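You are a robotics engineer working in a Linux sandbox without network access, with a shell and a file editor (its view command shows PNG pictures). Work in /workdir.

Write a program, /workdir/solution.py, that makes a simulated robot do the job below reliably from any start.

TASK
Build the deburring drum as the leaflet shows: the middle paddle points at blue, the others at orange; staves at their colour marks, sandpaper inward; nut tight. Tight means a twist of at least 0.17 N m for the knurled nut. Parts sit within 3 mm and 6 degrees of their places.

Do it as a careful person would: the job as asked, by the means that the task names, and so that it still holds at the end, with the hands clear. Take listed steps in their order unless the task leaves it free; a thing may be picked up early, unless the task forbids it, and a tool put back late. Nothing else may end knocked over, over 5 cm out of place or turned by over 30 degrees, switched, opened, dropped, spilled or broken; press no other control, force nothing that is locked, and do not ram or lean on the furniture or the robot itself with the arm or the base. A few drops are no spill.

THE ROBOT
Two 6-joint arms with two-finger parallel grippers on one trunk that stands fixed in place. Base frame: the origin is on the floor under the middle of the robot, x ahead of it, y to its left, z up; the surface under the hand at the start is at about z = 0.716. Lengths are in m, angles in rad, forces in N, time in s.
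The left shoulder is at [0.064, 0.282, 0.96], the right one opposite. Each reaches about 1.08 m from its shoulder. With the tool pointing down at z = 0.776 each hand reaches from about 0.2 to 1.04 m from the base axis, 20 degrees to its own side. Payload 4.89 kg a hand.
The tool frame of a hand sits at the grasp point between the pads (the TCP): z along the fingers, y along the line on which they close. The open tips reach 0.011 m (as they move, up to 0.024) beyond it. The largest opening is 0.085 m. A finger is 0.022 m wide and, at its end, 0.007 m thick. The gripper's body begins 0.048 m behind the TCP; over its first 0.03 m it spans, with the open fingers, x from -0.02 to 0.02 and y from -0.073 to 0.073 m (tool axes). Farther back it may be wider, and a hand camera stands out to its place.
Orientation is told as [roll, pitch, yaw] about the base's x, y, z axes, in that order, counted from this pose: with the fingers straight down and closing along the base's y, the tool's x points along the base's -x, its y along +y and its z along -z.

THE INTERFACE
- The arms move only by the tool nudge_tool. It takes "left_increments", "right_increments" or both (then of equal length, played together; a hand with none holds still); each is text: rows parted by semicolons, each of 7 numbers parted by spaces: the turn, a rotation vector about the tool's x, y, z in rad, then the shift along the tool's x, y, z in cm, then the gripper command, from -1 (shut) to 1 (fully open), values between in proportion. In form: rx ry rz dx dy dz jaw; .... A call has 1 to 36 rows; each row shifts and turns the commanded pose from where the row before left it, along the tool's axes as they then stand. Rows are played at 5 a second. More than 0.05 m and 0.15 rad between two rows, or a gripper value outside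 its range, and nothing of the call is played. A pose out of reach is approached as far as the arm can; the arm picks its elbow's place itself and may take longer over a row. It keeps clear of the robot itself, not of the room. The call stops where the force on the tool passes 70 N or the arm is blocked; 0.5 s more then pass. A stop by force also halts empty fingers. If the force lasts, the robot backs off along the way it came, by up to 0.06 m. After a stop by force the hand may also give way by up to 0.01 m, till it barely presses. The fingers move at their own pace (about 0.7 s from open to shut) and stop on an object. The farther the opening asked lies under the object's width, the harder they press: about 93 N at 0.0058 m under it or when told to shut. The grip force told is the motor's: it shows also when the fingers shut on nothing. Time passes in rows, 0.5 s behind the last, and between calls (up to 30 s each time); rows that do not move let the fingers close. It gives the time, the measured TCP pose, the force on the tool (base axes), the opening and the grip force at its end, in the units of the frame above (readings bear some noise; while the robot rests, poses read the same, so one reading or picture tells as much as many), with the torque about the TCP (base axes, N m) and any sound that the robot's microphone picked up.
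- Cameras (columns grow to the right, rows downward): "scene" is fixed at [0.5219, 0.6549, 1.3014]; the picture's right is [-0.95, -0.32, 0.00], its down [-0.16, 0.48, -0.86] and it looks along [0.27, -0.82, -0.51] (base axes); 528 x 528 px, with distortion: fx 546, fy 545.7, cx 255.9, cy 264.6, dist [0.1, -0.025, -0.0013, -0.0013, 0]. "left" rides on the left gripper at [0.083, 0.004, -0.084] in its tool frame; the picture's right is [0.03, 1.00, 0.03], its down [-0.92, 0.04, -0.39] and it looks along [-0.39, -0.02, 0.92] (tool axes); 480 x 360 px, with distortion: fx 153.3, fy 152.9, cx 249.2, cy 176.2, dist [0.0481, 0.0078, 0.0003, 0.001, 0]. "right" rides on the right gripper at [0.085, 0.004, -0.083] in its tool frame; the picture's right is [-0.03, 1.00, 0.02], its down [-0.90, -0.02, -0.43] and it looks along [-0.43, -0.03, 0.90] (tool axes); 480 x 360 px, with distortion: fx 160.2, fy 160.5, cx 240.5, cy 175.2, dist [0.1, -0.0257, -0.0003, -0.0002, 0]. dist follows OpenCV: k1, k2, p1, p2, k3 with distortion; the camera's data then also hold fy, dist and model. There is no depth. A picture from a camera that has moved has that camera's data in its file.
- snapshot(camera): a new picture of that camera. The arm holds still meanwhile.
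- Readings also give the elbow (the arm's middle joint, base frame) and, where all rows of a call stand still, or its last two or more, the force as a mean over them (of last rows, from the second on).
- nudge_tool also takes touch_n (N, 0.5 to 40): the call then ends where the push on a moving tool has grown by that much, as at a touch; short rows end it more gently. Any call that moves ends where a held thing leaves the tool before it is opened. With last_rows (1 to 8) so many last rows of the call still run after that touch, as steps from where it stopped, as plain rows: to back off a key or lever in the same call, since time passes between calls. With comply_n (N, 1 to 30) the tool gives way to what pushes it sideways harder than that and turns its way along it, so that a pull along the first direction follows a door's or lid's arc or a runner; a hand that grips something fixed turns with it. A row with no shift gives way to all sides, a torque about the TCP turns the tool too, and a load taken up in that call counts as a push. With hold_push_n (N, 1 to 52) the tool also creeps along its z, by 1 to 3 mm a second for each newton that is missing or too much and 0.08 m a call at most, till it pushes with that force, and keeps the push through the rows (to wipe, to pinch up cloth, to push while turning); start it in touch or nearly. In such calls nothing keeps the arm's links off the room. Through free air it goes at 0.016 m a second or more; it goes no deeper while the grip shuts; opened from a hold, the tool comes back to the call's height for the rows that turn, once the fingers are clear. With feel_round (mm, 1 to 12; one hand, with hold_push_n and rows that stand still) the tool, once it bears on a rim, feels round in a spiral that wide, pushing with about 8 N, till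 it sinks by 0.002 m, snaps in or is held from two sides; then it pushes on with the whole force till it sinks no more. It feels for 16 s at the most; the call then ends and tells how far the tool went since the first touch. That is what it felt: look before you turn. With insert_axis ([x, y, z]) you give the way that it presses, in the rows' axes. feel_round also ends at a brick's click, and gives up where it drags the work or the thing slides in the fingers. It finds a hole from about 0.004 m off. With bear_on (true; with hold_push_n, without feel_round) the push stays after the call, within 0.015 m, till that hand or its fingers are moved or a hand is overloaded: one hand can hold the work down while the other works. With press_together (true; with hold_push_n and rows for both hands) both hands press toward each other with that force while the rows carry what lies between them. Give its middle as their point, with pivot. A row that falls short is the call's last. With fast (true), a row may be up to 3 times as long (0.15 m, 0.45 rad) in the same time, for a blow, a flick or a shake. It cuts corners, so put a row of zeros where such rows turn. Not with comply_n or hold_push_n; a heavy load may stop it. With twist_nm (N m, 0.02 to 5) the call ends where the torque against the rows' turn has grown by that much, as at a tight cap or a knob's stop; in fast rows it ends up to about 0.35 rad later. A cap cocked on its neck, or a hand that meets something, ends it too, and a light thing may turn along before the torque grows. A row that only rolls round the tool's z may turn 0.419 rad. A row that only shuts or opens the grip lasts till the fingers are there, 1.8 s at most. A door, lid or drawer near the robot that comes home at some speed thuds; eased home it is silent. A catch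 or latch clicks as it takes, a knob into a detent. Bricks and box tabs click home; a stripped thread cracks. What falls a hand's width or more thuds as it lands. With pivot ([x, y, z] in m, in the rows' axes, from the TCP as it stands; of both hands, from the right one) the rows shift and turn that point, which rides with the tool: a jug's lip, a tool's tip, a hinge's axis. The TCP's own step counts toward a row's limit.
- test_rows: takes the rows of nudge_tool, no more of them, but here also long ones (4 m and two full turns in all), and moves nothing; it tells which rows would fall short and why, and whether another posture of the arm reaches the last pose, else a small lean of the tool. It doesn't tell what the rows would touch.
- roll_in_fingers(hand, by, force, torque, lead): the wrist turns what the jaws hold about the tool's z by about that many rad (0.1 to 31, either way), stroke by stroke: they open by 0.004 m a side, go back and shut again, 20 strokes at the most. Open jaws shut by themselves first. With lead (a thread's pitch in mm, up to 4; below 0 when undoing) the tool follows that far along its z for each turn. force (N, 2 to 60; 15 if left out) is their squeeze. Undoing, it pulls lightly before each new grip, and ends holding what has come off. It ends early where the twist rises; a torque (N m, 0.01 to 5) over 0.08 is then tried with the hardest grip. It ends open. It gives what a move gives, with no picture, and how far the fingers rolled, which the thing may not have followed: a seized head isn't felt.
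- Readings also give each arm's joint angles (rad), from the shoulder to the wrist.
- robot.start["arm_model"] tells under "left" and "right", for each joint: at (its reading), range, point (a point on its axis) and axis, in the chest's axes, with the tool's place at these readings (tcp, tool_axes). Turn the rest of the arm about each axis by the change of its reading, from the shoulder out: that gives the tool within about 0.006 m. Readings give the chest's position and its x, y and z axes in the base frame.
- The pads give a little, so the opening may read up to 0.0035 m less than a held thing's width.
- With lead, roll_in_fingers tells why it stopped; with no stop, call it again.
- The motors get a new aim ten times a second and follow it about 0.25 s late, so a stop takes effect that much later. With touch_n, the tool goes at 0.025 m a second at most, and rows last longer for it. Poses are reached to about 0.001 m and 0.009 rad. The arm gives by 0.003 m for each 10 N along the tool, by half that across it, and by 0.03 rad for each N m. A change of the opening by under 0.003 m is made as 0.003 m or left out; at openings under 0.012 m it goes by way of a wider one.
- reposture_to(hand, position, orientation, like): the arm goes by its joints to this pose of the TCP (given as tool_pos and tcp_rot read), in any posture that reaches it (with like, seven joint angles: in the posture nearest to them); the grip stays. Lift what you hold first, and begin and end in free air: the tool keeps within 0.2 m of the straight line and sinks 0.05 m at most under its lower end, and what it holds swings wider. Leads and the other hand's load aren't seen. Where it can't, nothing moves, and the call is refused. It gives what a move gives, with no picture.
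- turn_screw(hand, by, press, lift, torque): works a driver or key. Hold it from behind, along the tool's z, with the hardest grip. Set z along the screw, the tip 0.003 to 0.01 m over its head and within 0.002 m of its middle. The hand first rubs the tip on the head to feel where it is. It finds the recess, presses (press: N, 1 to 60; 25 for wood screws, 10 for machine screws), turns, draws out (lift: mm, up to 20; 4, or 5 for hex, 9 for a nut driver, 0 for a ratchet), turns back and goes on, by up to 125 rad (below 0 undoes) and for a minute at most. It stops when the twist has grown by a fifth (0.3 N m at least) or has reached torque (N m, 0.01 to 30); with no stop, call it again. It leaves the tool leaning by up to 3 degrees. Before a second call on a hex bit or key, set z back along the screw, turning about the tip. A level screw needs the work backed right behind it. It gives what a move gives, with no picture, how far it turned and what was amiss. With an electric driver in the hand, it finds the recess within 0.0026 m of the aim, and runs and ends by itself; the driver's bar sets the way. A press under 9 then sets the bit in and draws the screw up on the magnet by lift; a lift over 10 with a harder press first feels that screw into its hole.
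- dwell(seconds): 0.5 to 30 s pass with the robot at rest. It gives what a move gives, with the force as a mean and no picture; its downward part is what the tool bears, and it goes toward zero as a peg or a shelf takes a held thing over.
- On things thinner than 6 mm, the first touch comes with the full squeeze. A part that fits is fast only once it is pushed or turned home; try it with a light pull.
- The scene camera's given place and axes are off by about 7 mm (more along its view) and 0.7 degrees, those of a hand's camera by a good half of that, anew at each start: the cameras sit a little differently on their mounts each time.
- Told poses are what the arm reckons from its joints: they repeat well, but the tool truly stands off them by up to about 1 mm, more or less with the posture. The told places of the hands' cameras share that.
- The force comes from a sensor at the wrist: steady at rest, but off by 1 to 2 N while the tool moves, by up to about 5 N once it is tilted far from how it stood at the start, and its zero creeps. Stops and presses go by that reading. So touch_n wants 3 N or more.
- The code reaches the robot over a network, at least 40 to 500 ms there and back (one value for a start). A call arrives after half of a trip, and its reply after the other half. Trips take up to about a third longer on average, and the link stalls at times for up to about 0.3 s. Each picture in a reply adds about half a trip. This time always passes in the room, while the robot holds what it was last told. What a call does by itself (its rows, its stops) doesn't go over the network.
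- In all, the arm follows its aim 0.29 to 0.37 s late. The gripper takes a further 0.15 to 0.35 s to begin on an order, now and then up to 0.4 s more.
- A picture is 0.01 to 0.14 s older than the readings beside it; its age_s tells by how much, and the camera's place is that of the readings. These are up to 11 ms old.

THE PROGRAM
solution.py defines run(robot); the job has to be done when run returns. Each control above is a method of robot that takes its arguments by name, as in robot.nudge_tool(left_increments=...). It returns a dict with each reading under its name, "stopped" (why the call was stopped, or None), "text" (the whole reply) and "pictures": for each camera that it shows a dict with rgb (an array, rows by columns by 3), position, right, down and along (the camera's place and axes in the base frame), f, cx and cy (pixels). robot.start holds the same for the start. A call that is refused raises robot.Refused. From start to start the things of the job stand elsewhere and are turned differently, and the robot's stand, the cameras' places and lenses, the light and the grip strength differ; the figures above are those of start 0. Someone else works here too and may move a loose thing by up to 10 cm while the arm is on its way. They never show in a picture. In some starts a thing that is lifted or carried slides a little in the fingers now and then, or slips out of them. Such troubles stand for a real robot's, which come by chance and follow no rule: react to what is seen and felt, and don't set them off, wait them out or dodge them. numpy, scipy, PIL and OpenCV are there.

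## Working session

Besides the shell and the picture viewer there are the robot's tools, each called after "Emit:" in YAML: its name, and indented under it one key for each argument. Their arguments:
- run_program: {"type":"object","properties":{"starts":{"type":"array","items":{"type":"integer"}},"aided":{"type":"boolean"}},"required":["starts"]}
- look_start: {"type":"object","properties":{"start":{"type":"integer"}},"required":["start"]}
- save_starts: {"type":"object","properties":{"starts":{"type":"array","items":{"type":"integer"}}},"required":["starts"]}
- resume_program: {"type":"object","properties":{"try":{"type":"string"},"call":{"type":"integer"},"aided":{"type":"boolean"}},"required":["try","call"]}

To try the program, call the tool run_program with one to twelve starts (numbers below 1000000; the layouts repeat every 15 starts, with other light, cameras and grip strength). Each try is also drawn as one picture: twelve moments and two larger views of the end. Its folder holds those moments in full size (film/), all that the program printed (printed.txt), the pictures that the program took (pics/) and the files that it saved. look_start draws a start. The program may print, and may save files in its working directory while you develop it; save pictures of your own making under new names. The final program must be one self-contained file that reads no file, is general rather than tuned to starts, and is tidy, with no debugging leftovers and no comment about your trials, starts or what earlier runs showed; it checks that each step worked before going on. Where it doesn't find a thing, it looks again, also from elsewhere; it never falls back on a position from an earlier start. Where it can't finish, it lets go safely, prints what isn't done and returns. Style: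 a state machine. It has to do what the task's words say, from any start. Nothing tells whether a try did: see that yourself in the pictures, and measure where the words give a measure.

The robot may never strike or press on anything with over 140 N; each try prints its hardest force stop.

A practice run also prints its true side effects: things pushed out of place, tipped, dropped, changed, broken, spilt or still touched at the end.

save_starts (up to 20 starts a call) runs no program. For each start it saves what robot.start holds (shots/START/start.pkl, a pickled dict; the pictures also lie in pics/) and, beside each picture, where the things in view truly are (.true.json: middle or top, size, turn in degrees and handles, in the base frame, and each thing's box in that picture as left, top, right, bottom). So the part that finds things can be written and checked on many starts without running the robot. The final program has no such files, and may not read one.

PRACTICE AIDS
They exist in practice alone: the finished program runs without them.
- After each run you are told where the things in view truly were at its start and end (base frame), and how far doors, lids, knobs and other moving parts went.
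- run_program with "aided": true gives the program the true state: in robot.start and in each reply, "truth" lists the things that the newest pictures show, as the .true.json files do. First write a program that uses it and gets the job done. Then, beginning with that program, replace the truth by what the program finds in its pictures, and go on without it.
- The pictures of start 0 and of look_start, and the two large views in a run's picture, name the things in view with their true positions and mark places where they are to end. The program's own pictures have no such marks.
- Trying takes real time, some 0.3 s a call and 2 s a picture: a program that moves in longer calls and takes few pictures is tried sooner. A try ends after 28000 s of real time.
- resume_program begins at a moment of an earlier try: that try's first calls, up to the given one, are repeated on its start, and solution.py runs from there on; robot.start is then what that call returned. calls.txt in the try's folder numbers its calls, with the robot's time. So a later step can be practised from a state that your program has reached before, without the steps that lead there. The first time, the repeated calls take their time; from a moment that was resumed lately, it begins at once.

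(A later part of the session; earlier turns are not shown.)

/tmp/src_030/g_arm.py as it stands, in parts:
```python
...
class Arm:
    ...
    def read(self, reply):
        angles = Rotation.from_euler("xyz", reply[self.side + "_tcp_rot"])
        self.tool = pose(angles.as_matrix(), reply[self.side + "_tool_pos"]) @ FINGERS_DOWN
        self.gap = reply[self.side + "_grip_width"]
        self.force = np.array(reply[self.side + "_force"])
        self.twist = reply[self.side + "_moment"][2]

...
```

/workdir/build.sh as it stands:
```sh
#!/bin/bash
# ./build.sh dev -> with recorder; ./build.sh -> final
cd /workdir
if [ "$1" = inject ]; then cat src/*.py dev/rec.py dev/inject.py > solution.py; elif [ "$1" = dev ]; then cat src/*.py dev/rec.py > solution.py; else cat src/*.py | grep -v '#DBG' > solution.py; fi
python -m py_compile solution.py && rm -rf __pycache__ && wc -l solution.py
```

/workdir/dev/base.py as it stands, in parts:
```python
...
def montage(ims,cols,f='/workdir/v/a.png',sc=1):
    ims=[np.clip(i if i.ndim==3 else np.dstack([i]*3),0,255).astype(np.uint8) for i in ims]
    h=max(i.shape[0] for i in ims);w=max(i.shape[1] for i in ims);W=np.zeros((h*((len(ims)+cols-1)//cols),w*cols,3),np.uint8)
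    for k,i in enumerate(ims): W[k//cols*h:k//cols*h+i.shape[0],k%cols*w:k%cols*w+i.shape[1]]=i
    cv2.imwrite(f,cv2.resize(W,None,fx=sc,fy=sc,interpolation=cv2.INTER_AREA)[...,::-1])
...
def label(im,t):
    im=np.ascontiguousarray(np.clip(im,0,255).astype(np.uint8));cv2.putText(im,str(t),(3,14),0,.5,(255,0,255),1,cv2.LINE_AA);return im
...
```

```bash
cd /workdir && cp solution.py /tmp/solution_031.py && ./build.sh dev && cat dev/story.py dev/sumrun.py dev/t_fallen.py
```

```text
2152 solution.py
import sys,glob,re
for d in sorted(sum([glob.glob('/workdir/runs/%03d_*'%int(a)) for a in sys.argv[1:]],[])):
    out=[]
    for l in open(d+'/dbg.txt').read().split('\n'):
        n=l[1:].split(' ')[0];w=None
        if 'MOVE' in l:
            m=re.search(r'MOVE (.*) -> (.*) (\w+) lean (\S+) cost (\S+)',l);k=m[1].split()[-1][:2];w='%s%s%s'%(k if m[2] else k.upper(),m[3][0].upper(),m[4])+('c%.0f'%float(m[5]) if float(m[5])>4 else '')
        elif 'TROUBLE injected' in l: w='\n    inj@'+n
        elif 'TROUBLE' in l: w='!'+re.sub(r'stopped in row \d+ |the ','',l.split('TROUBLE ')[1])[:40]
        elif 'NOTE fallen' in l:
            m=re.search(r'(\d\.\d\d) \[.*?\](?: ERR \[(.*)\]( tilt (\d+))?)?',l);e=sum(float(x)**2 for x in (m[2] or '999').split()[:3])**.5;w='f%s/t%s'%(m[1][1:],m[4] or 0)+('/e%.0f'%e if e>2.5 else '')
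        elif 'NOTE' in l: w='<%s>'%l.split('NOTE ')[1]
        else:
            m=re.search(r'  (held|seated) .*ERR \[(.*)\]( tilt (\d+))?',l)
            if m and int(m[4] or 0)<20 and max(abs(float(x)) for x in m[2].split()[:3])>2.8: w='%s[%s]'%(m[1][0],m[2])
        if w and (not out or w!=out[-1].split('@')[0]): out.append(w+('@'+n if w[0]=='!' else ''))
    print(d.split('/')[-1].replace('start','')+':',' '.join(out)[:1200],'|',open(d+'/printed.txt').read().strip().split('\n')[-1][:45])
import sys,glob,re
for d in sorted(sum([glob.glob('/workdir/runs/%03d_*'%int(a)) for a in sys.argv[1:]],[])):
    L=open(d+'/dbg.txt').read().split('\n');line=d.split('/')[-1].replace('start','')+':';odd=[];n=0
    for l in L+['[0 0] MOVE x -> x x lean 0 cost']:
        if 'MOVE' in l:
            m=re.search(r'MOVE (.*) -> (.*) (\w+) lean (\S+)',l);k=m[1].split()[-1][:2];line+=('x%d'%n if n!=1 and line[-1]!=':' else '')+(' %s%s%s'%(k if m[2] else k.upper(),m[3][0].upper(),m[4]) if k!='x' else '');n=0
        n+=' try ' in l
        if 'TROUBLE' in l or 'heard' in l or 'missing' in l or 'NOTE' in l: odd.append(l.replace('; the commanded pose is now the measured one','').replace('arm did not get there: stopped in ','')[:170])
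        m=re.search(r'  (?:held|seated) .*ERR \[(.*)\]( tilt (\d+))?',l)
        if m and (max(abs(float(x)) for x in m[1].split())>2.6 or int(m[3] or 0)>2): odd.append(l[:120])
        m=re.search(r'  held .*? \[(.*?)\]',l)
        if m and max(abs(float(x)) for x in m[1].split())>2.6 and l[:120] not in odd: odd.append(l[:120])
    print(line,'|',open(d+'/printed.txt').read().strip().split('\n')[-1][:40]);[print('     ',o) for o in odd[:9]]
exec(open('/workdir/dev/t_seek.py').read())
class FR:
    def __init__(s,st): s.start=st
def rebuilt(a):
    d=R(a);n,B,t,W,u=list(seeks(d))[-1];f=d+'/fallen.pkl'
    if not os.path.exists(f):
        B.search_fallen(t,W)
        if t.kind is STAVE:B.read_stave(t,W)
        pickle.dump(t.pose,open(f,'wb'))
    t.put(pickle.load(open(f,'rb')));B.missing=[]
    for v in W:B.clutter.carve(v,B.bodies())
    base,rack=B.all(BASE)[0],B.all(RACK)[0];steps=leaflet(base)
    for o in B.stock:
        for s in sum(steps,[]):
            if o is not t and s.kind is o.kind and length(s.pose[:3,3]-o.position)<.004:o.put(s.local,base);s.part=o
        if o.kind is STAVE and o.holder is None and o is not t:
            l=inverse(rack.pose)@o.pose;l[:3,3]/=rack.size;o.put(l,rack)
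    st=readlog(d)[0][2];arms=[Arm(FR(st),s) for s in SIDES]
    seats=[s for s in sum(steps,[]) if s.part is None and s.kind is t.kind and s.colour==t.colour][:3 if t.kind is STAVE else 1]
    return B,t,W,Planner(B,arms),seats
if sys.argv[0].endswith('t_fallen.py'):
    ims=[]
    for a in sys.argv[1].split(','):
        B,t,W,P,seats=rebuilt(a);t0=time.time();tk=P.takes(t);m=P.best_move({t:tk},seats)
        print(a,t,t.middle,'z-axis',t.pose[:3,2],'takes',tk.min((1,2)),'move %.1f'%m.cost,m.seat and m.seat.name,'%.1fs'%(time.time()-t0))
        ims+=[label(W[-1].raw,a),cv2.resize(relief_pic(B.terrain()),(440,360))]
    montage(ims,4 if len(ims)>2 else 2,sc=1 if len(ims)<9 else .7)
```

Emit:
run_program:
  starts: [107,101]
  aided: true

```text
start 107: the program ran to its end; ended at 909 s after 329 calls; force stops 0; side effects: none; picture: runs/032_start107/film.png
truly, at the start (base frame, m): drum base middle [0.781, -0.075, 0.802], turned -97.0 degrees; sanding stave middle [0.783, 0.155, 0.772], turned 106.0 degrees; sanding stave middle [0.888, 0.184, 0.772], turned 106.0 degrees; sanding stave middle [0.857, 0.093, 0.772], turned -74.0 degrees; sanding stave middle [0.836, 0.17, 0.772], turned -74.0 degrees; sanding stave middle [0.805, 0.078, 0.772], turned -76.0 degrees; sanding stave middle [0.91, 0.107, 0.772], turned 106.0 degrees; drum paddle middle [0.677, 0.123, 0.732], turned -100.0 degrees; drum paddle middle [0.636, -0.006, 0.732], turned -143.0 degrees; drum paddle middle [0.677, -0.214, 0.732], turned -18.0 degrees; drum end disc middle [0.692, -0.344, 0.736], turned -80.0 degrees; ball bearing middle [0.629, -0.098, 0.726], turned -114.0 degrees; drive pulley middle [0.552, -0.29, 0.729], turned -62.0 degrees; knurled nut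 middle [0.783, -0.221, 0.729], turned -113.0 degrees; green plug middle [0.724, -0.488, 0.725], turned 17.0 degrees; red plug middle [0.564, -0.376, 0.725], turned -39.0 degrees
truly, at the end (base frame, m): drum base middle [0.786, -0.071, 0.802], turned -100.0 degrees; sanding stave middle [0.834, -0.08, 0.772], turned -101.0 degrees; sanding stave middle [0.739, -0.063, 0.772], turned 80.0 degrees; sanding stave middle [0.77, -0.026, 0.772], turned 20.0 degrees; sanding stave middle [0.818, -0.034, 0.772], turned -40.0 degrees; sanding stave middle [0.755, -0.108, 0.772], turned 140.0 degrees; sanding stave middle [0.803, -0.117, 0.772], turned -161.0 degrees; drum paddle middle [0.783, -0.063, 0.797], turned 20.0 degrees; drum paddle middle [0.781, -0.077, 0.753], turned 139.0 degrees; drum paddle middle [0.789, -0.079, 0.775], turned -162.0 degrees; drum end disc middle [0.786, -0.071, 0.825], turned -100.0 degrees; ball bearing middle [0.786, -0.071, 0.844], turned -124.0 degrees; drive pulley middle [0.786, -0.071, 0.857], turned -160.0 degrees; knurled nut middle [0.786, -0.071, 0.874], turned 133.0 degrees; blue plug middle [0.518, -0.475, 0.725], turned -39.0 degrees; black plug middle [0.589, -0.478, 0.726], turned 7.0 degrees

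start 101: the program ran to its end; ended at 881 s after 342 calls; force stops 0; side effects: none; picture: runs/032_start101/film.png
truly, at the start (base frame, m): drum base middle [0.82, 0.026, 0.801], turned -77.0 degrees; sanding stave middle [0.921, 0.215, 0.773], turned -126.0 degrees; sanding stave middle [0.839, 0.275, 0.773], turned 52.0 degrees; sanding stave middle [0.882, 0.335, 0.773], turned -126.0 degrees; sanding stave middle [0.965, 0.275, 0.773], turned -126.0 degrees; sanding stave middle [0.88, 0.245, 0.773], turned -126.0 degrees; sanding stave middle [0.924, 0.305, 0.773], turned 54.0 degrees; drum paddle middle [0.759, 0.282, 0.736], turned 39.0 degrees; drum paddle middle [0.707, 0.187, 0.736], turned 7.0 degrees; drum paddle middle [0.773, -0.114, 0.736], turned -109.0 degrees; drum end disc middle [0.88, -0.212, 0.739], turned -84.0 degrees; ball bearing middle [0.9, -0.079, 0.73], turned 61.0 degrees; drive pulley middle [0.65, -0.256, 0.733], turned 99.0 degrees; knurled nut middle [0.662, -0.077, 0.733], turned 8.0 degrees; thumb nut middle [0.686, 0.4, 0.733], turned -91.0 degrees; press punch middle [0.746, 0.446, 0.752], turned -75.0 degrees
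truly, at the end (base frame, m): drum base middle [0.829, 0.028, 0.801], turned -80.0 degrees; sanding stave middle [0.814, -0.015, 0.773], turned 161.0 degrees; sanding stave middle [0.785, 0.02, 0.773], turned 100.0 degrees; sanding stave middle [0.859, -0.006, 0.773], turned -140.0 degrees; drum end disc middle [0.829, 0.027, 0.822], turned -19.0 degrees; drive pulley middle [0.829, 0.027, 0.852], turned -19.0 degrees; knurled nut middle [0.829, 0.028, 0.868], turned -26.0 degrees; punch holder middle [0.714, 0.627, 0.731], turned -83.0 degrees; press punch middle [0.746, 0.446, 0.752], turned -75.0 degrees; thumb nut middle [0.686, 0.4, 0.733], turned -91.0 degrees; blue plug middle [0.651, -0.373, 0.73], turned 26.0 degrees; press punch middle [0.782, 0.456, 0.752], turned -75.0 degrees
```

```bash
cd /workdir && python dev/story.py 32; head -50 runs/032_start107/dbg.txt | cut -c1-150; cat runs/032_start101/printed.txt
```

```text
032_101: paL45 paL35 s[-0.1 0.1 8.0 -0.5] <askew upper paddle> paL35 h[0.0 0.4 7.3 -0.4] h[0.2 0.5 7.9 -0.5] stL-38 stL25 stR46 stL46 stL38 stL-30 diR15 beR15 puR15 nuL15 | The drum is built and its nut is tight.
032_107: paL52 paR35 paL35 s[0.5 -0.1 8.2 0.2] <askew upper paddle> paR35 h[0.6 0.5 8.6 0.3] h[0.3 0.5 8.5 0.5] stL30 stR30 stL30 stL38 diR0 beR0 puR0 nuR0 | The drum is built and its nut is tight.
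[0 0] SURVEY
[3 9] CALIBRATE
[28 69] FIND
[28 69] READ_STAVES
[31 93]   locate rack 0.83 [-0.2 -0.0 0.0 -0.0 -0.0 0.1] ERR [0.2 0.4 0.0 -0.3]
[33 98]   locate rack 0.89 [0.1 0.2 0.0 -0.0 0.0 0.0] ERR [0.3 0.6 0.0 -0.3]
[35 102]   locate rack 0.79 [0.2 -0.2 0.0 -0.0 0.0 -0.0] ERR [0.4 0.4 0.0 -0.3]
[37 106]   locate rack 0.87 [-0.1 -0.2 0.0 -0.0 0.0 -0.1] 
[39 110]   locate rack 0.81 [-0.2 0.1 0.0 -0.0 -0.0 0.0] ERR [0.1 0.3 0.0 -0.4]
[39 110] MOVE paddle -> lower paddle left lean 52 cost 0.9 cpu 21
[43 126]   locate paddle 0.75 [0.2 -0.7 0.0 -0.0 0.0 -0.0] ERR [0.1 -0.4 -0.7 -0.4]
[46 133]   held paddle 0.70 [-0.1 -0.5 0.0 -0.0 0.0 -0.5] ERR [0.0 0.1 -0.9 0.3]
[50 147]   held paddle 0.74 [-0.1 0.1 0.0 -0.0 0.0 0.4] ERR [-0.5 0.9 -0.5 -0.1]
[53 153]   locate base 0.96 [0.2 0.3 0.0 -0.0 -0.0 0.1] ERR [0.8 0.9 -0.6 -0.2]
[57 172] try high 0.3 [0.046 0.115] [-1.9  1.7 -0.5]
[57 172] RELEASE
[61 178]   locate base 0.80 [0.3 0.3 0.0 0.0 -0.0 -0.2] ERR [0.1 1.2 -0.6 -0.5]
[61 178]   seated paddle 0.67 [-0.4 -0.1 -0.2 -0.0 -0.0 -0.4] ERR [-0.4 0.5 -0.8 0.1]
[61 178] MOVE paddle -> middle paddle right lean 35 cost 0.4 cpu 21
[65 192]   locate paddle 0.54 [0.2 0.1 0.0 -0.0 -0.0 -0.3] ERR [0.4 1.0 -0.7 0.3]
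[68 198]   held paddle 0.76 [-1.0 0.0 -0.0 0.0 0.0 -1.3] ERR [-0.7 0.5 -0.6 -1.8]
[71 207]   held paddle 0.60 [0.3 -0.1 0.0 0.0 -0.0 3.0] ERR [0.5 0.3 -0.8 1.6] tilt 1
[71 207]   locate base 0.97 [0.4 0.1 0.0 -0.0 0.0 -0.1] ERR [0.6 1.3 -0.6 -0.6]
[75 226] try high 0.1 [1.13 0.38] [ 0.7 -0.9  2.4]
[75 226] RELEASE
[79 232]   locate base 0.90 [0.3 1.0 0.0 -0.0 0.0 -0.3] ERR [-0.1 1.3 -0.6 0.1]
[79 232]   seated paddle 0.75 [-0.1 -0.2 0.2 0.0 0.0 -1.1] ERR [-0.2 0.2 -0.4 0.0]
[79 232] MOVE paddle -> upper paddle left lean 35 cost 0.4 cpu 22
[83 245]   locate paddle 0.71 [1.0 -0.2 0.0 -0.0 0.0 -0.1] ERR [1.0 1.0 -0.7 -0.5]
[86 252]   held paddle 0.77 [0.3 0.4 -0.1 -0.0 0.0 -0.5] ERR [0.8 0.9 -0.8 -0.6]
[89 260]   held paddle 0.72 [-0.1 -0.1 0.0 0.0 0.0 0.4] ERR [0.2 0.8 -0.1 0.6]
[89 260]   locate base 0.98 [0.5 -0.5 0.0 0.0 -0.0 -0.0] ERR [0.4 0.9 -0.6 0.0]
[93 278] try high 0.1 [ 0.746 -0.122] [-1.8  1.   0. ]
[93 278] RELEASE
[97 284]   locate base 0.86 [1.2 -0.4 0.0 -0.0 0.0 -0.2] ERR [0.7 0.4 -0.6 -0.2]
[97 284]   seated paddle 0.48 [0.0 -0.4 8.7 0.0 0.0 0.4] ERR [0.5 -0.1 8.2 0.2]
[97 284] NOTE askew upper paddle
[97 284] MOVE paddle -> upper paddle right lean 35 cost 0.4 cpu 23
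[102 303]   locate base 0.87 [-0.5 0.3 0.0 -0.0 0.0 -0.0] ERR [0.1 0.7 -0.6 -0.2]
[105 310]   held paddle 0.59 [0.6 -0.4 0.0 -0.0 -0.0 -0.9] ERR [0.6 0.5 8.6 0.3]
[108 315]   held paddle 0.50 [0.2 -0.1 -0.0 -0.0 0.0 0.7] ERR [0.3 0.5 8.5 0.5]
[108 315]   locate base 0.95 [0.3 -0.1 0.0 0.0 0.0 0.1] ERR [0.4 0.6 -0.6 -0.1]
[112 331] try high 9.0 [ 0.562 -0.307] [-0.7  0.7  2.5]
[112 331] RELEASE
[116 337]   locate base 0.85 [-0.2 0.7 0.0 -0.0 0.0 -0.5] ERR [0.2 0.3 -0.6 -0.6]
[116 337]   seated paddle 0.58 [0.3 -0.4 0.3 0.0 -0.0 -0.1] ERR [0.5 0.7 -0.3 0.3]
[116 337] MOVE orange stave -> orange stave left lean 30 cost 0.3 cpu 24
[120 353]   locate rack 0.90 [-0.0 0.6 0.0 0.0 0.0 -0.0] ERR [-0.0 1.2 -0.2 -0.4]
[123 360]   held orange stave 0.64 [-0.0 0.0 -0.0 -0.0 0.0 -0.0] ERR [1.1 0.5 0.0 -0.3]
[127 373]   held orange stave 0.45 [-0.0 -0.0 0.0 -0.0 0.0 -0.0] ERR [0.6 0.7 -1.1 0.2]
The drum is built and its nut is tight.
                                                                                                                                                                                                                                                                                                                                                                                                                                                                                                                                                                                                                                                                                                                                                                                                                                                                                                                                                                                                                                                                                                                                                                                                                                                                                                                                                                                                                                                                                                                           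                                                                                                                                                                                                                                                                                                                                                                                                                                                                                                                                                                                                                                                                                                                                                                                                                                                                                                                                                                                                                                                                                                                                                                                                                                                                                                                                                                                                                                                                                                                                                                                             
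```

```bash
cd /workdir && export OMP_NUM_THREADS=1 OPENBLAS_NUM_THREADS=1 && ls runs/031_start107/pics/*.png | wc -l; sed -n 70,200p runs/031_start107/calls.txt | cut -c1-60 | grep -n snapshot | head -60 | awk '{printf "%s | ", $0}'; cat runs/031_start107/pics/077_left.json; python - <<'E'
exec(open('/workdir/dev/base.py').read())
fs=sorted(glob.glob('/workdir/runs/031_start107/pics/*.png'))
fs=[f for f in fs if 73<=int(os.path.basename(f)[:3])<=101]
montage([label(cv2.imread(f)[...,::-1],os.path.basename(f)) for f in fs],3)
E
```

```text
147
2:71 215.7 s snapshot | 4:73 219.3 s snapshot | 6:75 222.5 s snapshot | 8:77 229.0 s snapshot | 10:79 233.8 s snapshot | 12:81 237.7 s snapshot | 14:83 242.3 s snapshot | 17:86 253.1 s snapshot | 19:88 257.7 s snapshot | 21:90 262.2 s snapshot | 23:92 268.0 s snapshot | 25:94 272.0 s snapshot | 27:96 276.6 s snapshot | 30:99 305.0 s snapshot | 32:101 309.3 s snapshot | 34:103 313.1 s snapshot | 36:105 317.5 s snapshot | 38:107 322.9 s snapshot | 40:109 327.3 s snapshot | 42:111 333.0 s snapshot | 44:113 336.6 s snapshot | 46:115 340.4 s snapshot | 48:117 346.1 s snapshot | 50:119 350.9 s snapshot | 52:121 354.7 s snapshot | 54:123 359.2 s snapshot | 57:126 370.0 s snapshot | 59:128 373.7 s snapshot | 61:130 378.9 s snapshot | 63:132 384.7 s snapshot | 65:134 388.7 s snapshot | 67:136 393.4 s snapshot | 70:139 421.5 s snapshot | 72:141 425.9 s snapshot | 74:143 429.6 s snapshot | 76:145 434.2 s snapshot | 78:147 439.6 s snapshot | 80:149 444.1 s snapshot | 82:151 449.8 s snapshot | 84:153 453.3 s snapshot | 86:155 457.0 s snapshot | 88:157 462.6 s snapshot | 90:159 467.4 s snapshot | 92:161 471.2 s snapshot | 94:163 475.8 s snapshot | 97:166 486.6 s snapshot | 99:168 491.2 s snapshot | 101:170 495.6 s snapshot | 103:172 501.4 s snapshot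 | 105:174 505.3 s snapshot | 107:176 509.9 s snapshot | 110:179 539.6 s snapshot | 112:181 544.0 s snapshot | 114:183 547.7 s snapshot | 116:185 552.2 s snapshot | 118:187 557.6 s snapshot | 122:191 573.4 s snapshot | 125:194 580.4 s snapshot | 128:197 590.4 s snapshot | 130:199 593.6 s snapshot | {"position": [0.9117, 0.1315, 1.0005], "right": [0.5221, -0.8427, -0.1309], "down": [-0.6843, -0.5056, 0.5254], "along": [-0.509, -0.1847, -0.8408], "f": 204.4, "cx": 235.9, "cy": 172.4, "fy": 204.2, "dist": [0.0516, -0.0271, -0.0003, -0.0006, 0], "model": "radial", "age_s": 0.037}
```

View /workdir/v/a.png

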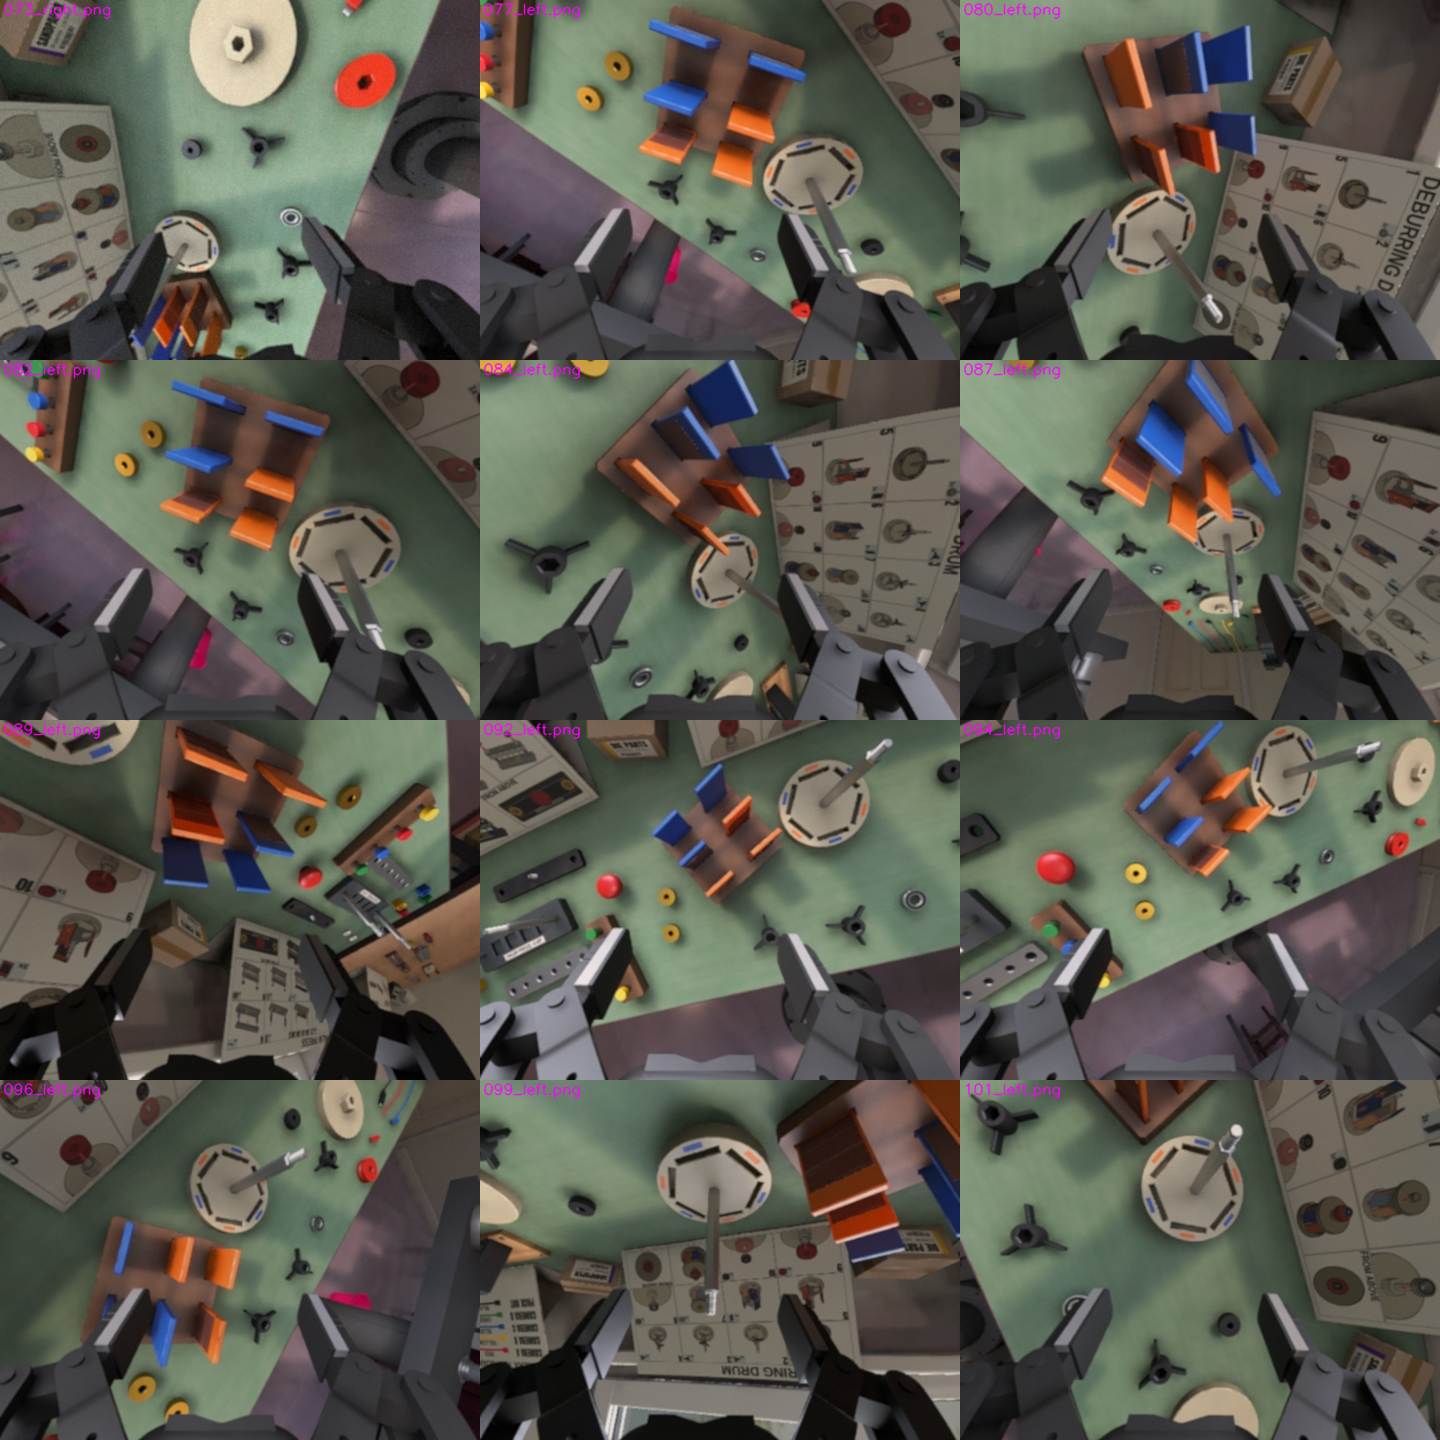

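```bash
cd /workdir && cat src/g_arm.py; grep -n "STAVE_STRIPS" -B1 -A3 src/d_shapes.py; for d in runs/0[23]*; do [ -f $d/dbg.txt ] && echo -n "$(basename $d | sed s/start//):$(awk '/READ_STAVES/{f=1} /MOVE/{if(f)exit} f&&/locate rack/{n++} END{print n+0}' $d/dbg.txt) "; done
```

```text
# ---------------------------------------------------------------- the arms

ROWS_A_CALL = 36
TOUCH = 4.5
GIVE = MM * np.array([0.15, 0.15, 0.4])


def resample(path, shares):
    """Poses at fractional indices of a path."""
    index = np.arange(len(path))
    turns = Slerp(index, Rotation.from_matrix(path[:, :3, :3]))(shares)
    return pose(turns.as_matrix(), np.transpose([np.interp(shares, index, path[:, k, 3]) for k in range(3)]))


def paced(path, step):
    """A path cut into legs of rows; each leg starts and ends gently and fits into one call."""
    path = np.asarray(path)
    moves = inverse(path[:-1]) @ path[1:]
    cost = np.maximum(length(moves[:, :3, 3]) / step, length(rotvec(moves)) / 0.14) + 1e-9
    clock = np.r_[0, np.cumsum(cost)]
    marks = np.linspace(0, clock[-1], int(clock[-1] / (ROWS_A_CALL - 4)) + 2)
    legs = []
    for begin, end in zip(marks, marks[1:]):
        pace = np.r_[0.3, np.ones(int(end - begin) + 1), 0.3] if end - begin > 0.3 else np.ones(1)
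        times = begin + (end - begin) * np.cumsum(pace) / pace.sum()
        legs.append(resample(path, np.interp(times, clock, np.arange(len(path)))))
    return legs


class Arm:
    """One arm: its readings, its commanded pose and the ways in which it moves."""

    def __init__(self, robot, side):
        self.robot, self.side = robot, side
        self.linkage = Linkage(robot.start, side)
        self.read(robot.start)
        self.aim, self.jaws = self.tool, WIDEST
        self.camera = Camera(robot.start["pictures"][side], self.tool)
        self.load = np.zeros((0, 3))
        self.skins = {}
        self.outward = 1 if side == "left" else -1
        self.rest = self.linkage.tool(np.array([0.7 * self.outward, 0.33, 0.33, 0, 0, 0]))

    # Readings and calls

    def read(self, reply):
        angles = Rotation.from_euler("xyz", reply[self.side + "_tcp_rot"])
        self.tool = pose(angles.as_matrix(), reply[self.side + "_tool_pos"]) @ FINGERS_DOWN
        self.gap = reply[self.side + "_grip_width"]
        self.force = np.array(reply[self.side + "_force"])
        self.twist = reply[self.side + "_moment"][2]

    def look(self):
        return View(self.robot.snapshot(camera=self.side)["pictures"][self.side], self.camera, self.gap)

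    def send(self, poses, **options):
        """Sends the poses as the rows of one call and returns why it was stopped, if it was."""
        steps = inverse(np.concatenate([self.aim[None], poses[:-1]])) @ poses
        rows = np.c_[rotvec(steps), 100 * steps[:, :3, 3], np.full(len(steps), 2 * self.jaws / WIDEST - 1)]
        options[self.side + "_increments"] = "; ".join(" ".join(f"{v:.6f}" for v in row) for row in rows)
        reply = self.robot.nudge_tool(**options)
        self.read(reply)
        return reply["stopped"] or ""

    def play(self, poses, **options):
        """Moves through the poses in one call and tells whether a touch ended it."""
        stop = self.send(poses, **options)
        if "as was asked" in stop:
            line = resample(np.concatenate([self.aim[None], poses]), np.linspace(0, len(poses), 20 * len(poses)))
            self.aim = line[length(line[:, :3, 3] - self.tool[:3, 3]).argmin()]
            return True
        miss = inverse(poses[-1]) @ self.tool
        if stop or length(miss[:3, 3]) > 0.005 + length(GIVE * self.force) or length(rotvec(miss)) > 0.04:
            self.aim = self.tool
            raise Trouble(stop.split(";")[0] or f"the {self.side} arm did not get there")
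        self.aim = resample(np.stack([poses[-1], self.tool]), [0.25 if len(poses) > 3 else 0])[0]
        return False

    def press(self, force, turns=(0, 0), **options):
        """Presses straight down while the hand rolls through `turns`, and eases off.

        Returns why it stopped, if it did, and the twist that the hand bore at the end.
        """
        unloaded, untwisted = self.force, self.twist
        stop = self.send(self.aim @ turn(z=turns), hold_push_n=force, **options)
        self.aim, twist = self.tool, untwisted - self.twist
        for _ in range(4):
            if not stop and (self.force - unloaded)[2] > 2:
                self.aim = shift(*GIVE * (unloaded - self.force)) @ self.tool
                self.settle(self.tool)
        return stop, twist

    def settle(self, goal):
        """Goes to a pose nearby while something may hold the hand back, and takes over where it ends up."""
        self.send(goal[None])
        moved = inverse(goal) @ self.tool
        self.aim = goal if length(moved[:3, 3]) < 0.002 and length(rotvec(moved)) < 0.015 else self.tool

    def follow(self, legs, **options):
        """Plays legs of rows, as many in a call as fit."""
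        while legs:
            count = np.searchsorted(np.cumsum([len(leg) for leg in legs]), ROWS_A_CALL, "right")
            if self.play(np.concatenate(legs[:count]), **options):
                return True
            legs = legs[count:]
        return False

    def slide(self, goal, step=0.02, **options):
        """Moves along a straight line."""
        return self.follow(paced([self.aim, goal], step), **options)

    def grip(self, gap):
        self.jaws = min(gap, WIDEST)
        self.settle(self.aim)

    def holds(self, width):
        """Shuts the fingers and tells whether they close on a thing of this width."""
        self.grip(0)
        return abs(self.gap - width) < 0.004

    # Keeping clear of things

    def skin(self, gap):
        key = round(gap / 0.002)
        if key not in self.skins:
            self.skins[key] = hand_skin(min(key * 0.002, WIDEST), self.camera.mount[:3, 3])
        return self.skins[key]

    def hull(self, tools, skin):
        """Points on the hand and under the wrist, for each tool pose."""
        underside = np.vstack([regular(0.046, 8) - 0.065 * UP, -0.075 * UP])
        wrist = self.linkage.knuckles(self.linkage.posture(tools))[:, :, None] + underside
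        return np.concatenate([carry(tools, skin), wrist.reshape(len(tools), -1, 3)], 1)

    def lift_needed(self, heights, tools, skin):
        return lift_needed(heights, self.hull(tools, skin))

    def raised(self, terrain, tools, skin):
        """The tool poses, each lifted to where it is well clear of everything."""
        return shift(z=np.maximum(self.lift_needed(terrain.roomy, tools, skin), 0)) @ tools

    def slack(self, tools):
        return self.linkage.slack(self.linkage.posture(tools))

    def within_reach(self, tools):
        """The tool poses, drawn in toward the shoulder where they are too far out."""
        posture = self.linkage.posture(tools)
        farthest = np.sqrt((self.linkage.span - 0.006) ** 2 - posture[:, 2] ** 2)
        most_roll = self.linkage.most_roll - 0.04
        posture[:, 1] = np.minimum(posture[:, 1], farthest)
        posture[:, 5] = np.clip(posture[:, 5], -most_roll, most_roll)
        return self.linkage.tool(posture)

    def direct_way(self, start, goal):
        """Poses from start to goal; a load goes straight and stays as level as the ends allow."""
        ends = self.linkage.posture(np.stack([start, goal]))
        share = np.linspace(0, 1, 70)
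        if not len(self.load):
            return self.linkage.tool(np.linspace(*ends, len(share)))
        rough = (ends[1] - ends[0])[[0, 5]].sum()
        sideways = turn(z=np.pi / 2)
        spin = rough + wrap(yaw_of(goal @ sideways) - yaw_of(start @ sideways) - rough)
        path = turn(z=spin * share) @ resample(np.stack([start, turn(z=-spin) @ goal]), share)
        path[:, :3, 3] = np.linspace(start[:3, 3], goal[:3, 3], len(share))
        return path

    def travel(self, goal, terrain, gap=None):
        """Goes straight up till the hand is clear, across over everything, and feels its way straight down.

        The fingers are set to `gap` before the way down.
        """
        skin = np.vstack([self.skin(self.gap), self.load if gap is None else self.skin(gap)])
        up, down = self.raised(terrain, np.stack([self.aim, goal]), skin)
        path = self.within_reach(self.direct_way(up, down))
        index = np.arange(len(path))
        for _ in range(8):
            lift = self.lift_needed(terrain.roomy, path, skin)
            if lift.max() < MM:
                break
            hump = (lift - 0.005 * abs(index[:, None] - index)).max(1)
            path = self.within_reach(shift(z=np.maximum(hump, 0)) @ path)
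        rise, fall = (self.within_reach(resample(np.stack(ends), np.linspace(0, 1, 12)))
                      for ends in ((self.aim, up), (down, goal)))
        stages = [([self.aim, *rise, path[0]], 0.025), (path, 0.04), ([path[-1], fall[0]], 0.025)]
        self.follow([leg for poses, step in stages for leg in paced(poses, step)])
        if gap not in (None, self.jaws):
            self.grip(gap)
        if down[2, 3] > goal[2, 3] and self.follow(paced(fall, 0.005), touch_n=TOUCH):
            raise Trouble(f"the {self.side} hand met something on its way down")

    def wound_up(self, position):
        """The pose with the fingers straight down at a position from which the hand can roll farthest clockwise."""
        tool = shift(*position) @ FINGERS_DOWN
        return tool @ turn(z=self.linkage.posture(tool)[5] - self.linkage.most_roll + 0.15)

    def viewpoint(self, terrain, target, distance, slant=(0, 0), roll=None):
        """A free pose whose camera sees the target about as asked.

        `slant` is the level part of the direction from the target to the camera.
        """
        bearing, zenith, spin, away = grid(np.arange(12) * 30 * DEG, np.array([3, 17, 31, 45]) * DEG,
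                                           np.arange(12) * 30 * DEG, distance * np.array([1, 1.2, 1.5, 1.9]))
        gaze = shift(*target) @ turn(z=bearing) @ turn(y=zenith) @ turn(z=spin) @ shift(z=away)
        tools = gaze @ FINGERS_DOWN @ turn(y=10 * DEG) @ shift(*-self.camera.mount[:3, 3])
        posture = self.linkage.posture(tools)
        roll, weight = (self.linkage.posture(self.aim)[5], 0.05) if roll is None else (roll, 0.4)
        cost = length(gaze[:, :2, 2] - slant) + 0.8 * np.log(away / distance) + weight * abs(posture[:, 5] - roll)
        order, skin = np.argsort(cost), np.vstack([self.skin(self.gap), self.load])
        order = order[self.linkage.slack(posture[order]) > 0.005]
        for batch in np.array_split(order, len(order) // 40 + 1):
            clear = batch[self.lift_needed(terrain.roomy, tools[batch], skin) < -0.01]
            if len(clear):
                return tools[clear[0]]
        raise Trouble(f"the {self.side} camera can't get a view")
92-MARK_AREA = MM * oblong_area(55.4, 55.4, -6, 6, PLATE_TOP)
93:STAVE_STRIPS = [MM * vector(np.arange(-14, 15, 2), 3, z) for z in (79.5, 59)]
94-
95-PLATE = Kind("plate", [Prism(regular(61.2, 36), 0, PLATE_TOP, True)], [], [], ROUND)
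96-BASE = Kind(
022_35:0 022_36:2 022_37:1 022_38:1 022_39:2 022_40:1 022_41:1 022_42:1 022_43:1 022_44:1 022_45:1 022_46:1 023_35:1 023_39:2 023_40:1 023_47:1 023_48:1 023_49:2 023_50:1 023_51:2 023_52:2 023_53:1 023_54:1 023_55:1 024_56:3 024_57:1 024_58:1 024_59:1 024_60:1 024_61:1 024_62:1 024_63:1 024_64:1 024_65:1 024_66:2 024_67:1 025_35:1 025_44:1 025_52:1 025_53:1 026_56:2 026_57:1 026_59:1 026_61:1 026_62:1 026_64:1 026_66:2 027_59:1 027_60:1 027_63:1 027_65:1 027_67:1 027_68:1 027_69:1 027_70:1 028_71:1 028_72:1 028_73:1 029_74:1 029_75:1 030_74:1 030_76:1 032_101:2 032_107:5 
```

```bash
cd /workdir && export OMP_NUM_THREADS=1 OPENBLAS_NUM_THREADS=1 && cat dev/fits.py | head -30; sed -n 1,191p src/d_shapes.py
```

```text
exec(open('/workdir/dev/base.py').read())
KINDS={k.name:k for k in list(globals().values()) if isinstance(k,Kind)}
def readfits(d):
    f=open(d+'/fits.pkl','rb');F=[];V={v.n:v for v in logviews(d)}
    while True:
        try:x=pickle.load(f)
        except Exception:break
        x['view']=v=V[max(n for n in V if n<=x['n'])];v.camera.error,v.camera.bloom=x['cam']
        for k in('group','scene'):x[k]=[Thing(KINDS[n],p,s) for n,p,s in x[k]]
        F.append(x)
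    return F
def fitpic(x,px=320):
    v=x['view'];P=v.project(np.vstack([b for t in x['group'] for b in t.bodies()]));P=np.clip(P,0,[480,360]);half=max(np.ptp(P,axis=0).max()*.6,25)
    c=(P.min(0)+P.max(0))/2;return label(overlay(v,[x['group']],x['scene'],half,px,pix=c),'%d %s %s %.2f'%(x['n'],x['tag'],x['group'][0],x['share']))
def R(a): return sorted(glob.glob('/workdir/runs/*_start%s/dbg.txt'%a if '_' not in a else '/workdir/runs/*%s/dbg.txt'%a.replace('_','_start')))[-1][:-8]
if __name__=='__main__' and sys.argv[0].endswith('fits.py'):
    ims=[]
    for a in sys.argv[1].split(','):
        ims+=[fitpic(x) for x in readfits(R(a)) if eval(sys.argv[2],dict(x,kind=x['group'][0].kind.name))]
    montage(ims[:24],6)


# --------------------------------------- the parts, in mm at their middle size

def regular(radius, corners=28):
    """A regular outline with a flat toward +x at this distance from the middle."""
    angle = (np.arange(corners) + 0.5) * 2 * np.pi / corners
    return radius / np.cos(np.pi / corners) * vector(np.cos(angle), np.sin(angle))


def oblong(x0, x1, y0, y1):
    return vector([x0, x1, x1, x0], [y0, y0, y1, y1])


def around(outline, times):
    return list(carry(turn(z=np.arange(times) * 2 * np.pi / times), outline))


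def ring_area(inner, outer, z):
    points = oblong_area(-outer, outer, -outer, outer, z)
    return points[(length(points[:, :2]) >= inner) & (length(points[:, :2]) <= outer)]


def oblong_area(x0, x1, y0, y1, z):
    return vector(*grid(np.linspace(x0, x1, int(x1 - x0) // 2 + 1), np.linspace(y0, y1, int(y1 - y0) // 2 + 1)), z)


def frame_area(half_x, half_y, width):
    points = oblong_area(-half_x - width, half_x + width, -half_y - width, half_y + width, 0)
    return points[(abs(points[:, 0]) > half_x) | (abs(points[:, 1]) > half_y)]


def edge_samples(start, end, faces, spans, sign):
    """Samples along an edge: point, direction, both faces' normals and spans, and contrast."""
    count = max(1, round(length(end - start) / (5 if length(end - start) > 25 else 3.5)))
    return [[MM * (start + (k + 0.5) / count * (end - start)), unit(end - start), *faces,
             *(MM * np.array(spans)), (sign, 0, 0)] for k in range(count)]


def line_drawing(outline, sign):
    """The edges of a flat mark or a hole; sign is 1 where the inside is brighter, -1 where darker."""
    normal = unit(np.cross(outline[1] - outline[0], outline[2] - outline[1]))
    return [row for a, b in zip(outline, np.roll(outline, -1, 0))
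            for row in edge_samples(a, b, (normal, normal), (unit(np.cross(normal, b - a)),) * 2, sign)]


class Prism:
    """An upright convex prism; `bright` says that its top is brighter than what lies around it."""

    def __init__(self, outline, foot, top, bright=False):
        self.corners = MM * np.vstack([outline + foot * UP, outline + top * UP])
        sides = np.roll(outline, -1, 0) - outline
        normals = unit(np.cross(sides, UP))
        self.normals = np.vstack([normals, UP, -UP])
        self.limits = MM * np.r_[dot(normals, outline), top, -foot]
        rise, self.edges = (top - foot) * UP, []
        for k, (corner, side, normal) in enumerate(zip(outline + foot * UP, sides, normals)):
            across = -np.ptp(outline @ normal) * normal
            self.edges += edge_samples(corner + rise, corner + rise + side, (UP, normal), (across, -rise), bright)
            if not bright:
                self.edges += edge_samples(corner, corner + side, (-UP, normal), (across, rise), 0)
            if len(outline) == 4:
                self.edges += edge_samples(corner, corner + rise, (normal, normals[k - 1]), (side, -sides[k - 1]), 0)


class Kind:
    """The shape and the looks of a kind of part.

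    `zones` are areas with the colour that they show when the part rests on the bench;
    `folds` is how many turns about its z leave it the same, and `flips` whether it is the same upside down;
    `play` is how far it can turn by itself in the fingers or on the spindle, in degrees.
    """

    def __init__(self, name, prisms, marks, zones, folds, flips=False, play=0):
        self.name, self.prisms, self.folds, self.flips = name, prisms, folds, flips
        self.zones = [(colour, MM * points) for colour, points in zones]
        drawn = [row for outline, sign in marks for row in line_drawing(outline, sign)]
        self.edges = np.array([row for prism in prisms for row in prism.edges] + drawn, float)
        self.corners = np.vstack([prism.corners for prism in prisms])
        self.radius, self.height = length(self.corners[:, :2]).max(), self.corners[:, 2].max()
        self.symmetries = turn(z=np.arange(folds) * 2 * np.pi / folds)
        self.upside_down = shift(z=self.height) @ (turn(y=np.pi) if flips else turn(x=np.pi))
        if flips:
            self.symmetries = np.concatenate([self.symmetries, self.upside_down @ self.symmetries])
        self.slips = np.arange(-play, play + 1, 2) * DEG
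        self.trial_yaws = [0] if folds == ROUND else np.linspace(-28, 28, 5 + int(self.radius / 0.006)) * DEG


ROUND = 24
SLOT_RADIUS, SLOT_FLOOR, PLATE_TOP, HEX_TOP, SPINDLE_TOP = 45.75, 5, 20, 134, 154.3
RACK_SLOTS = shift(*grid([-38.1 * MM, 38.1 * MM], [-52.2 * MM, 0, 52.2 * MM]), SLOT_FLOOR * MM)
MARK_AREA = MM * oblong_area(55.4, 55.4, -6, 6, PLATE_TOP)
STAVE_STRIPS = [MM * vector(np.arange(-14, 15, 2), 3, z) for z in (79.5, 59)]

PLATE = Kind("plate", [Prism(regular(61.2, 36), 0, PLATE_TOP, True)], [], [], ROUND)
BASE = Kind(
    "base", PLATE.prisms + [Prism(regular(6, 6), PLATE_TOP, HEX_TOP + 1), Prism(regular(4, 8), HEX_TOP, SPINDLE_TOP)],
    [(outline + PLATE_TOP * UP, -1)
     for outline in around(oblong(42.0, 49.7, -22.7, 22.7), 6) + around(oblong(52.65, 58.1, -9.25, 9.25), 6)],
    [("cream", ring_area(12, 38, 20)), ("other", ring_area(40, 57, 20)), ("bench", ring_area(68, 80, 5))], 6)
PADDLE = Kind(
    "paddle", [Prism(regular(12.4, 18), 0, 21)] + [Prism(o, 0, 10.3) for o in around(oblong(11, 35.1, -1.7, 1.7), 3)],
    [(regular(7.3, 6) + 21 * UP, -1), (regular(7.3, 6)[::-1], -1)],
    [("dark", ring_area(5, 11, 17)), ("other", np.vstack(around(oblong_area(18, 33, 0, 0, 6), 3))),
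     ("bench", ring_area(20, 44, 3))], 3, play=16)
DISC = Kind(
    "end disc", [Prism(regular(61.2, 36), 0, 13, True), Prism(regular(14.4, 6), 13, 27.4)],
    [(regular(6.65, 6) + 27.4 * UP, -1)],
    [("cream", ring_area(20, 38, 13)), ("cream", ring_area(42, 52, 13)), ("bench", ring_area(68, 80, 3))], 6)
BEARING = Kind(
    "bearing", [Prism(regular(15.8), 0, 9)],
    [(regular(13.45) + 9 * UP, -1), (regular(9.9, 20) + 9 * UP, 1), (regular(7.4, 16) + 9 * UP, -1)],
    [("grey", ring_area(8, 14, 8)), ("bench", ring_area(19, 28, 3))], ROUND, flips=True)
PULLEY = Kind(
    "pulley", [Prism(regular(25.5), 0, 16)], [(regular(7.2, 6) + 16 * UP, -1)],
    [("red", ring_area(10, 17, 15)), ("red", ring_area(18, 23, 15)), ("bench", ring_area(30, 38, 5))],
    6, play=6)
NUT = Kind(
    "nut", [Prism(regular(14.6), 5, 14.8), Prism(regular(7.5, 12), 0, 5)],
    [(regular(4.4, 12) + 14.8 * UP, -1), (regular(4.4, 12)[::-1], -1)],
    [("dark", ring_area(6, 13, 13)), ("bench", ring_area(19, 30, 5))], ROUND)
STAVE = Kind(
    "stave", [Prism(oblong(-21.4, 21.4, -2.85, 2.85), 0, 88)], [],
    [("stave", vector(*grid(np.linspace(-20, 20, 6), 0, [1.5, 8, 15, 73, 80, 86.5])))], 1, flips=True)
RACK = Kind(
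    "rack", [Prism(oblong(-70, 70, -70, 70), 0, 20)], [],
    [("stave", np.vstack(carry(RACK_SLOTS, MM * oblong_area(-18, 18, 0, 0, 80))) / MM),
     ("other", oblong_area(-66, 66, -66, 66, 20)), ("bench", frame_area(78, 78, 12))], 2)


class Thing:
    """A part where it is believed to be: by itself, or seated in the rack or on the base."""

    def __init__(self, kind, where, size, colour=None, holder=None):
        self.kind, self.size, self.colour = kind, size, colour
        self.holder, self.local = holder, where

    def __str__(self):
        return f"{self.colour} {self.kind.name}" if self.colour else self.kind.name

    @property
    def looks(self):
        return self.colour or self.kind.zones[0][0]

    @property
    def pose(self):
        return self.local if self.holder is None else self.holder.seat(self.local)

    @property
    def position(self):
        return self.pose[:3, 3]

    @property
    def middle(self):
        return self.seat(shift(z=self.kind.height / 2))[:3, 3]

    @property
    def upturned(self):
        return self.pose[2, 2] < -0.7 and not self.kind.flips

    @property
    def symmetries(self):
        return self.scaled(self.kind.symmetries)

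    def scaled(self, local):
        return pose(local[..., :3, :3], self.size * local[..., :3, 3])

    def seat(self, local):
        """A pose given on this thing at its middle size, in the base frame."""
        return self.pose @ self.scaled(local)

    def put(self, where, holder=None):
        self.local, self.holder = where, holder

    def points(self, local):
        return carry(self.pose, self.size * local)

    def bodies(self):
        return [self.points(prism.corners) for prism in self.kind.prisms]

    def hides(self, points, eye):
        """Which of the points this thing hides from the eye."""
        local = carry(inverse(self.pose), np.vstack([points, eye])) / self.size
        points, way = local[:-1], local[-1] - local[:-1]
        hidden = np.zeros(len(points), bool)
        for prism in self.kind.prisms:
            rate = way @ prism.normals.T
            reach = (prism.limits - 0.3 * MM - points @ prism.normals.T) / np.where(rate == 0, 1e-12, rate)
            enters, leaves = np.where(rate < 0, reach, 0).max(1), np.where(rate >= 0, reach, 1).min(1)
            hidden |= enters < leaves
        return hidden
```

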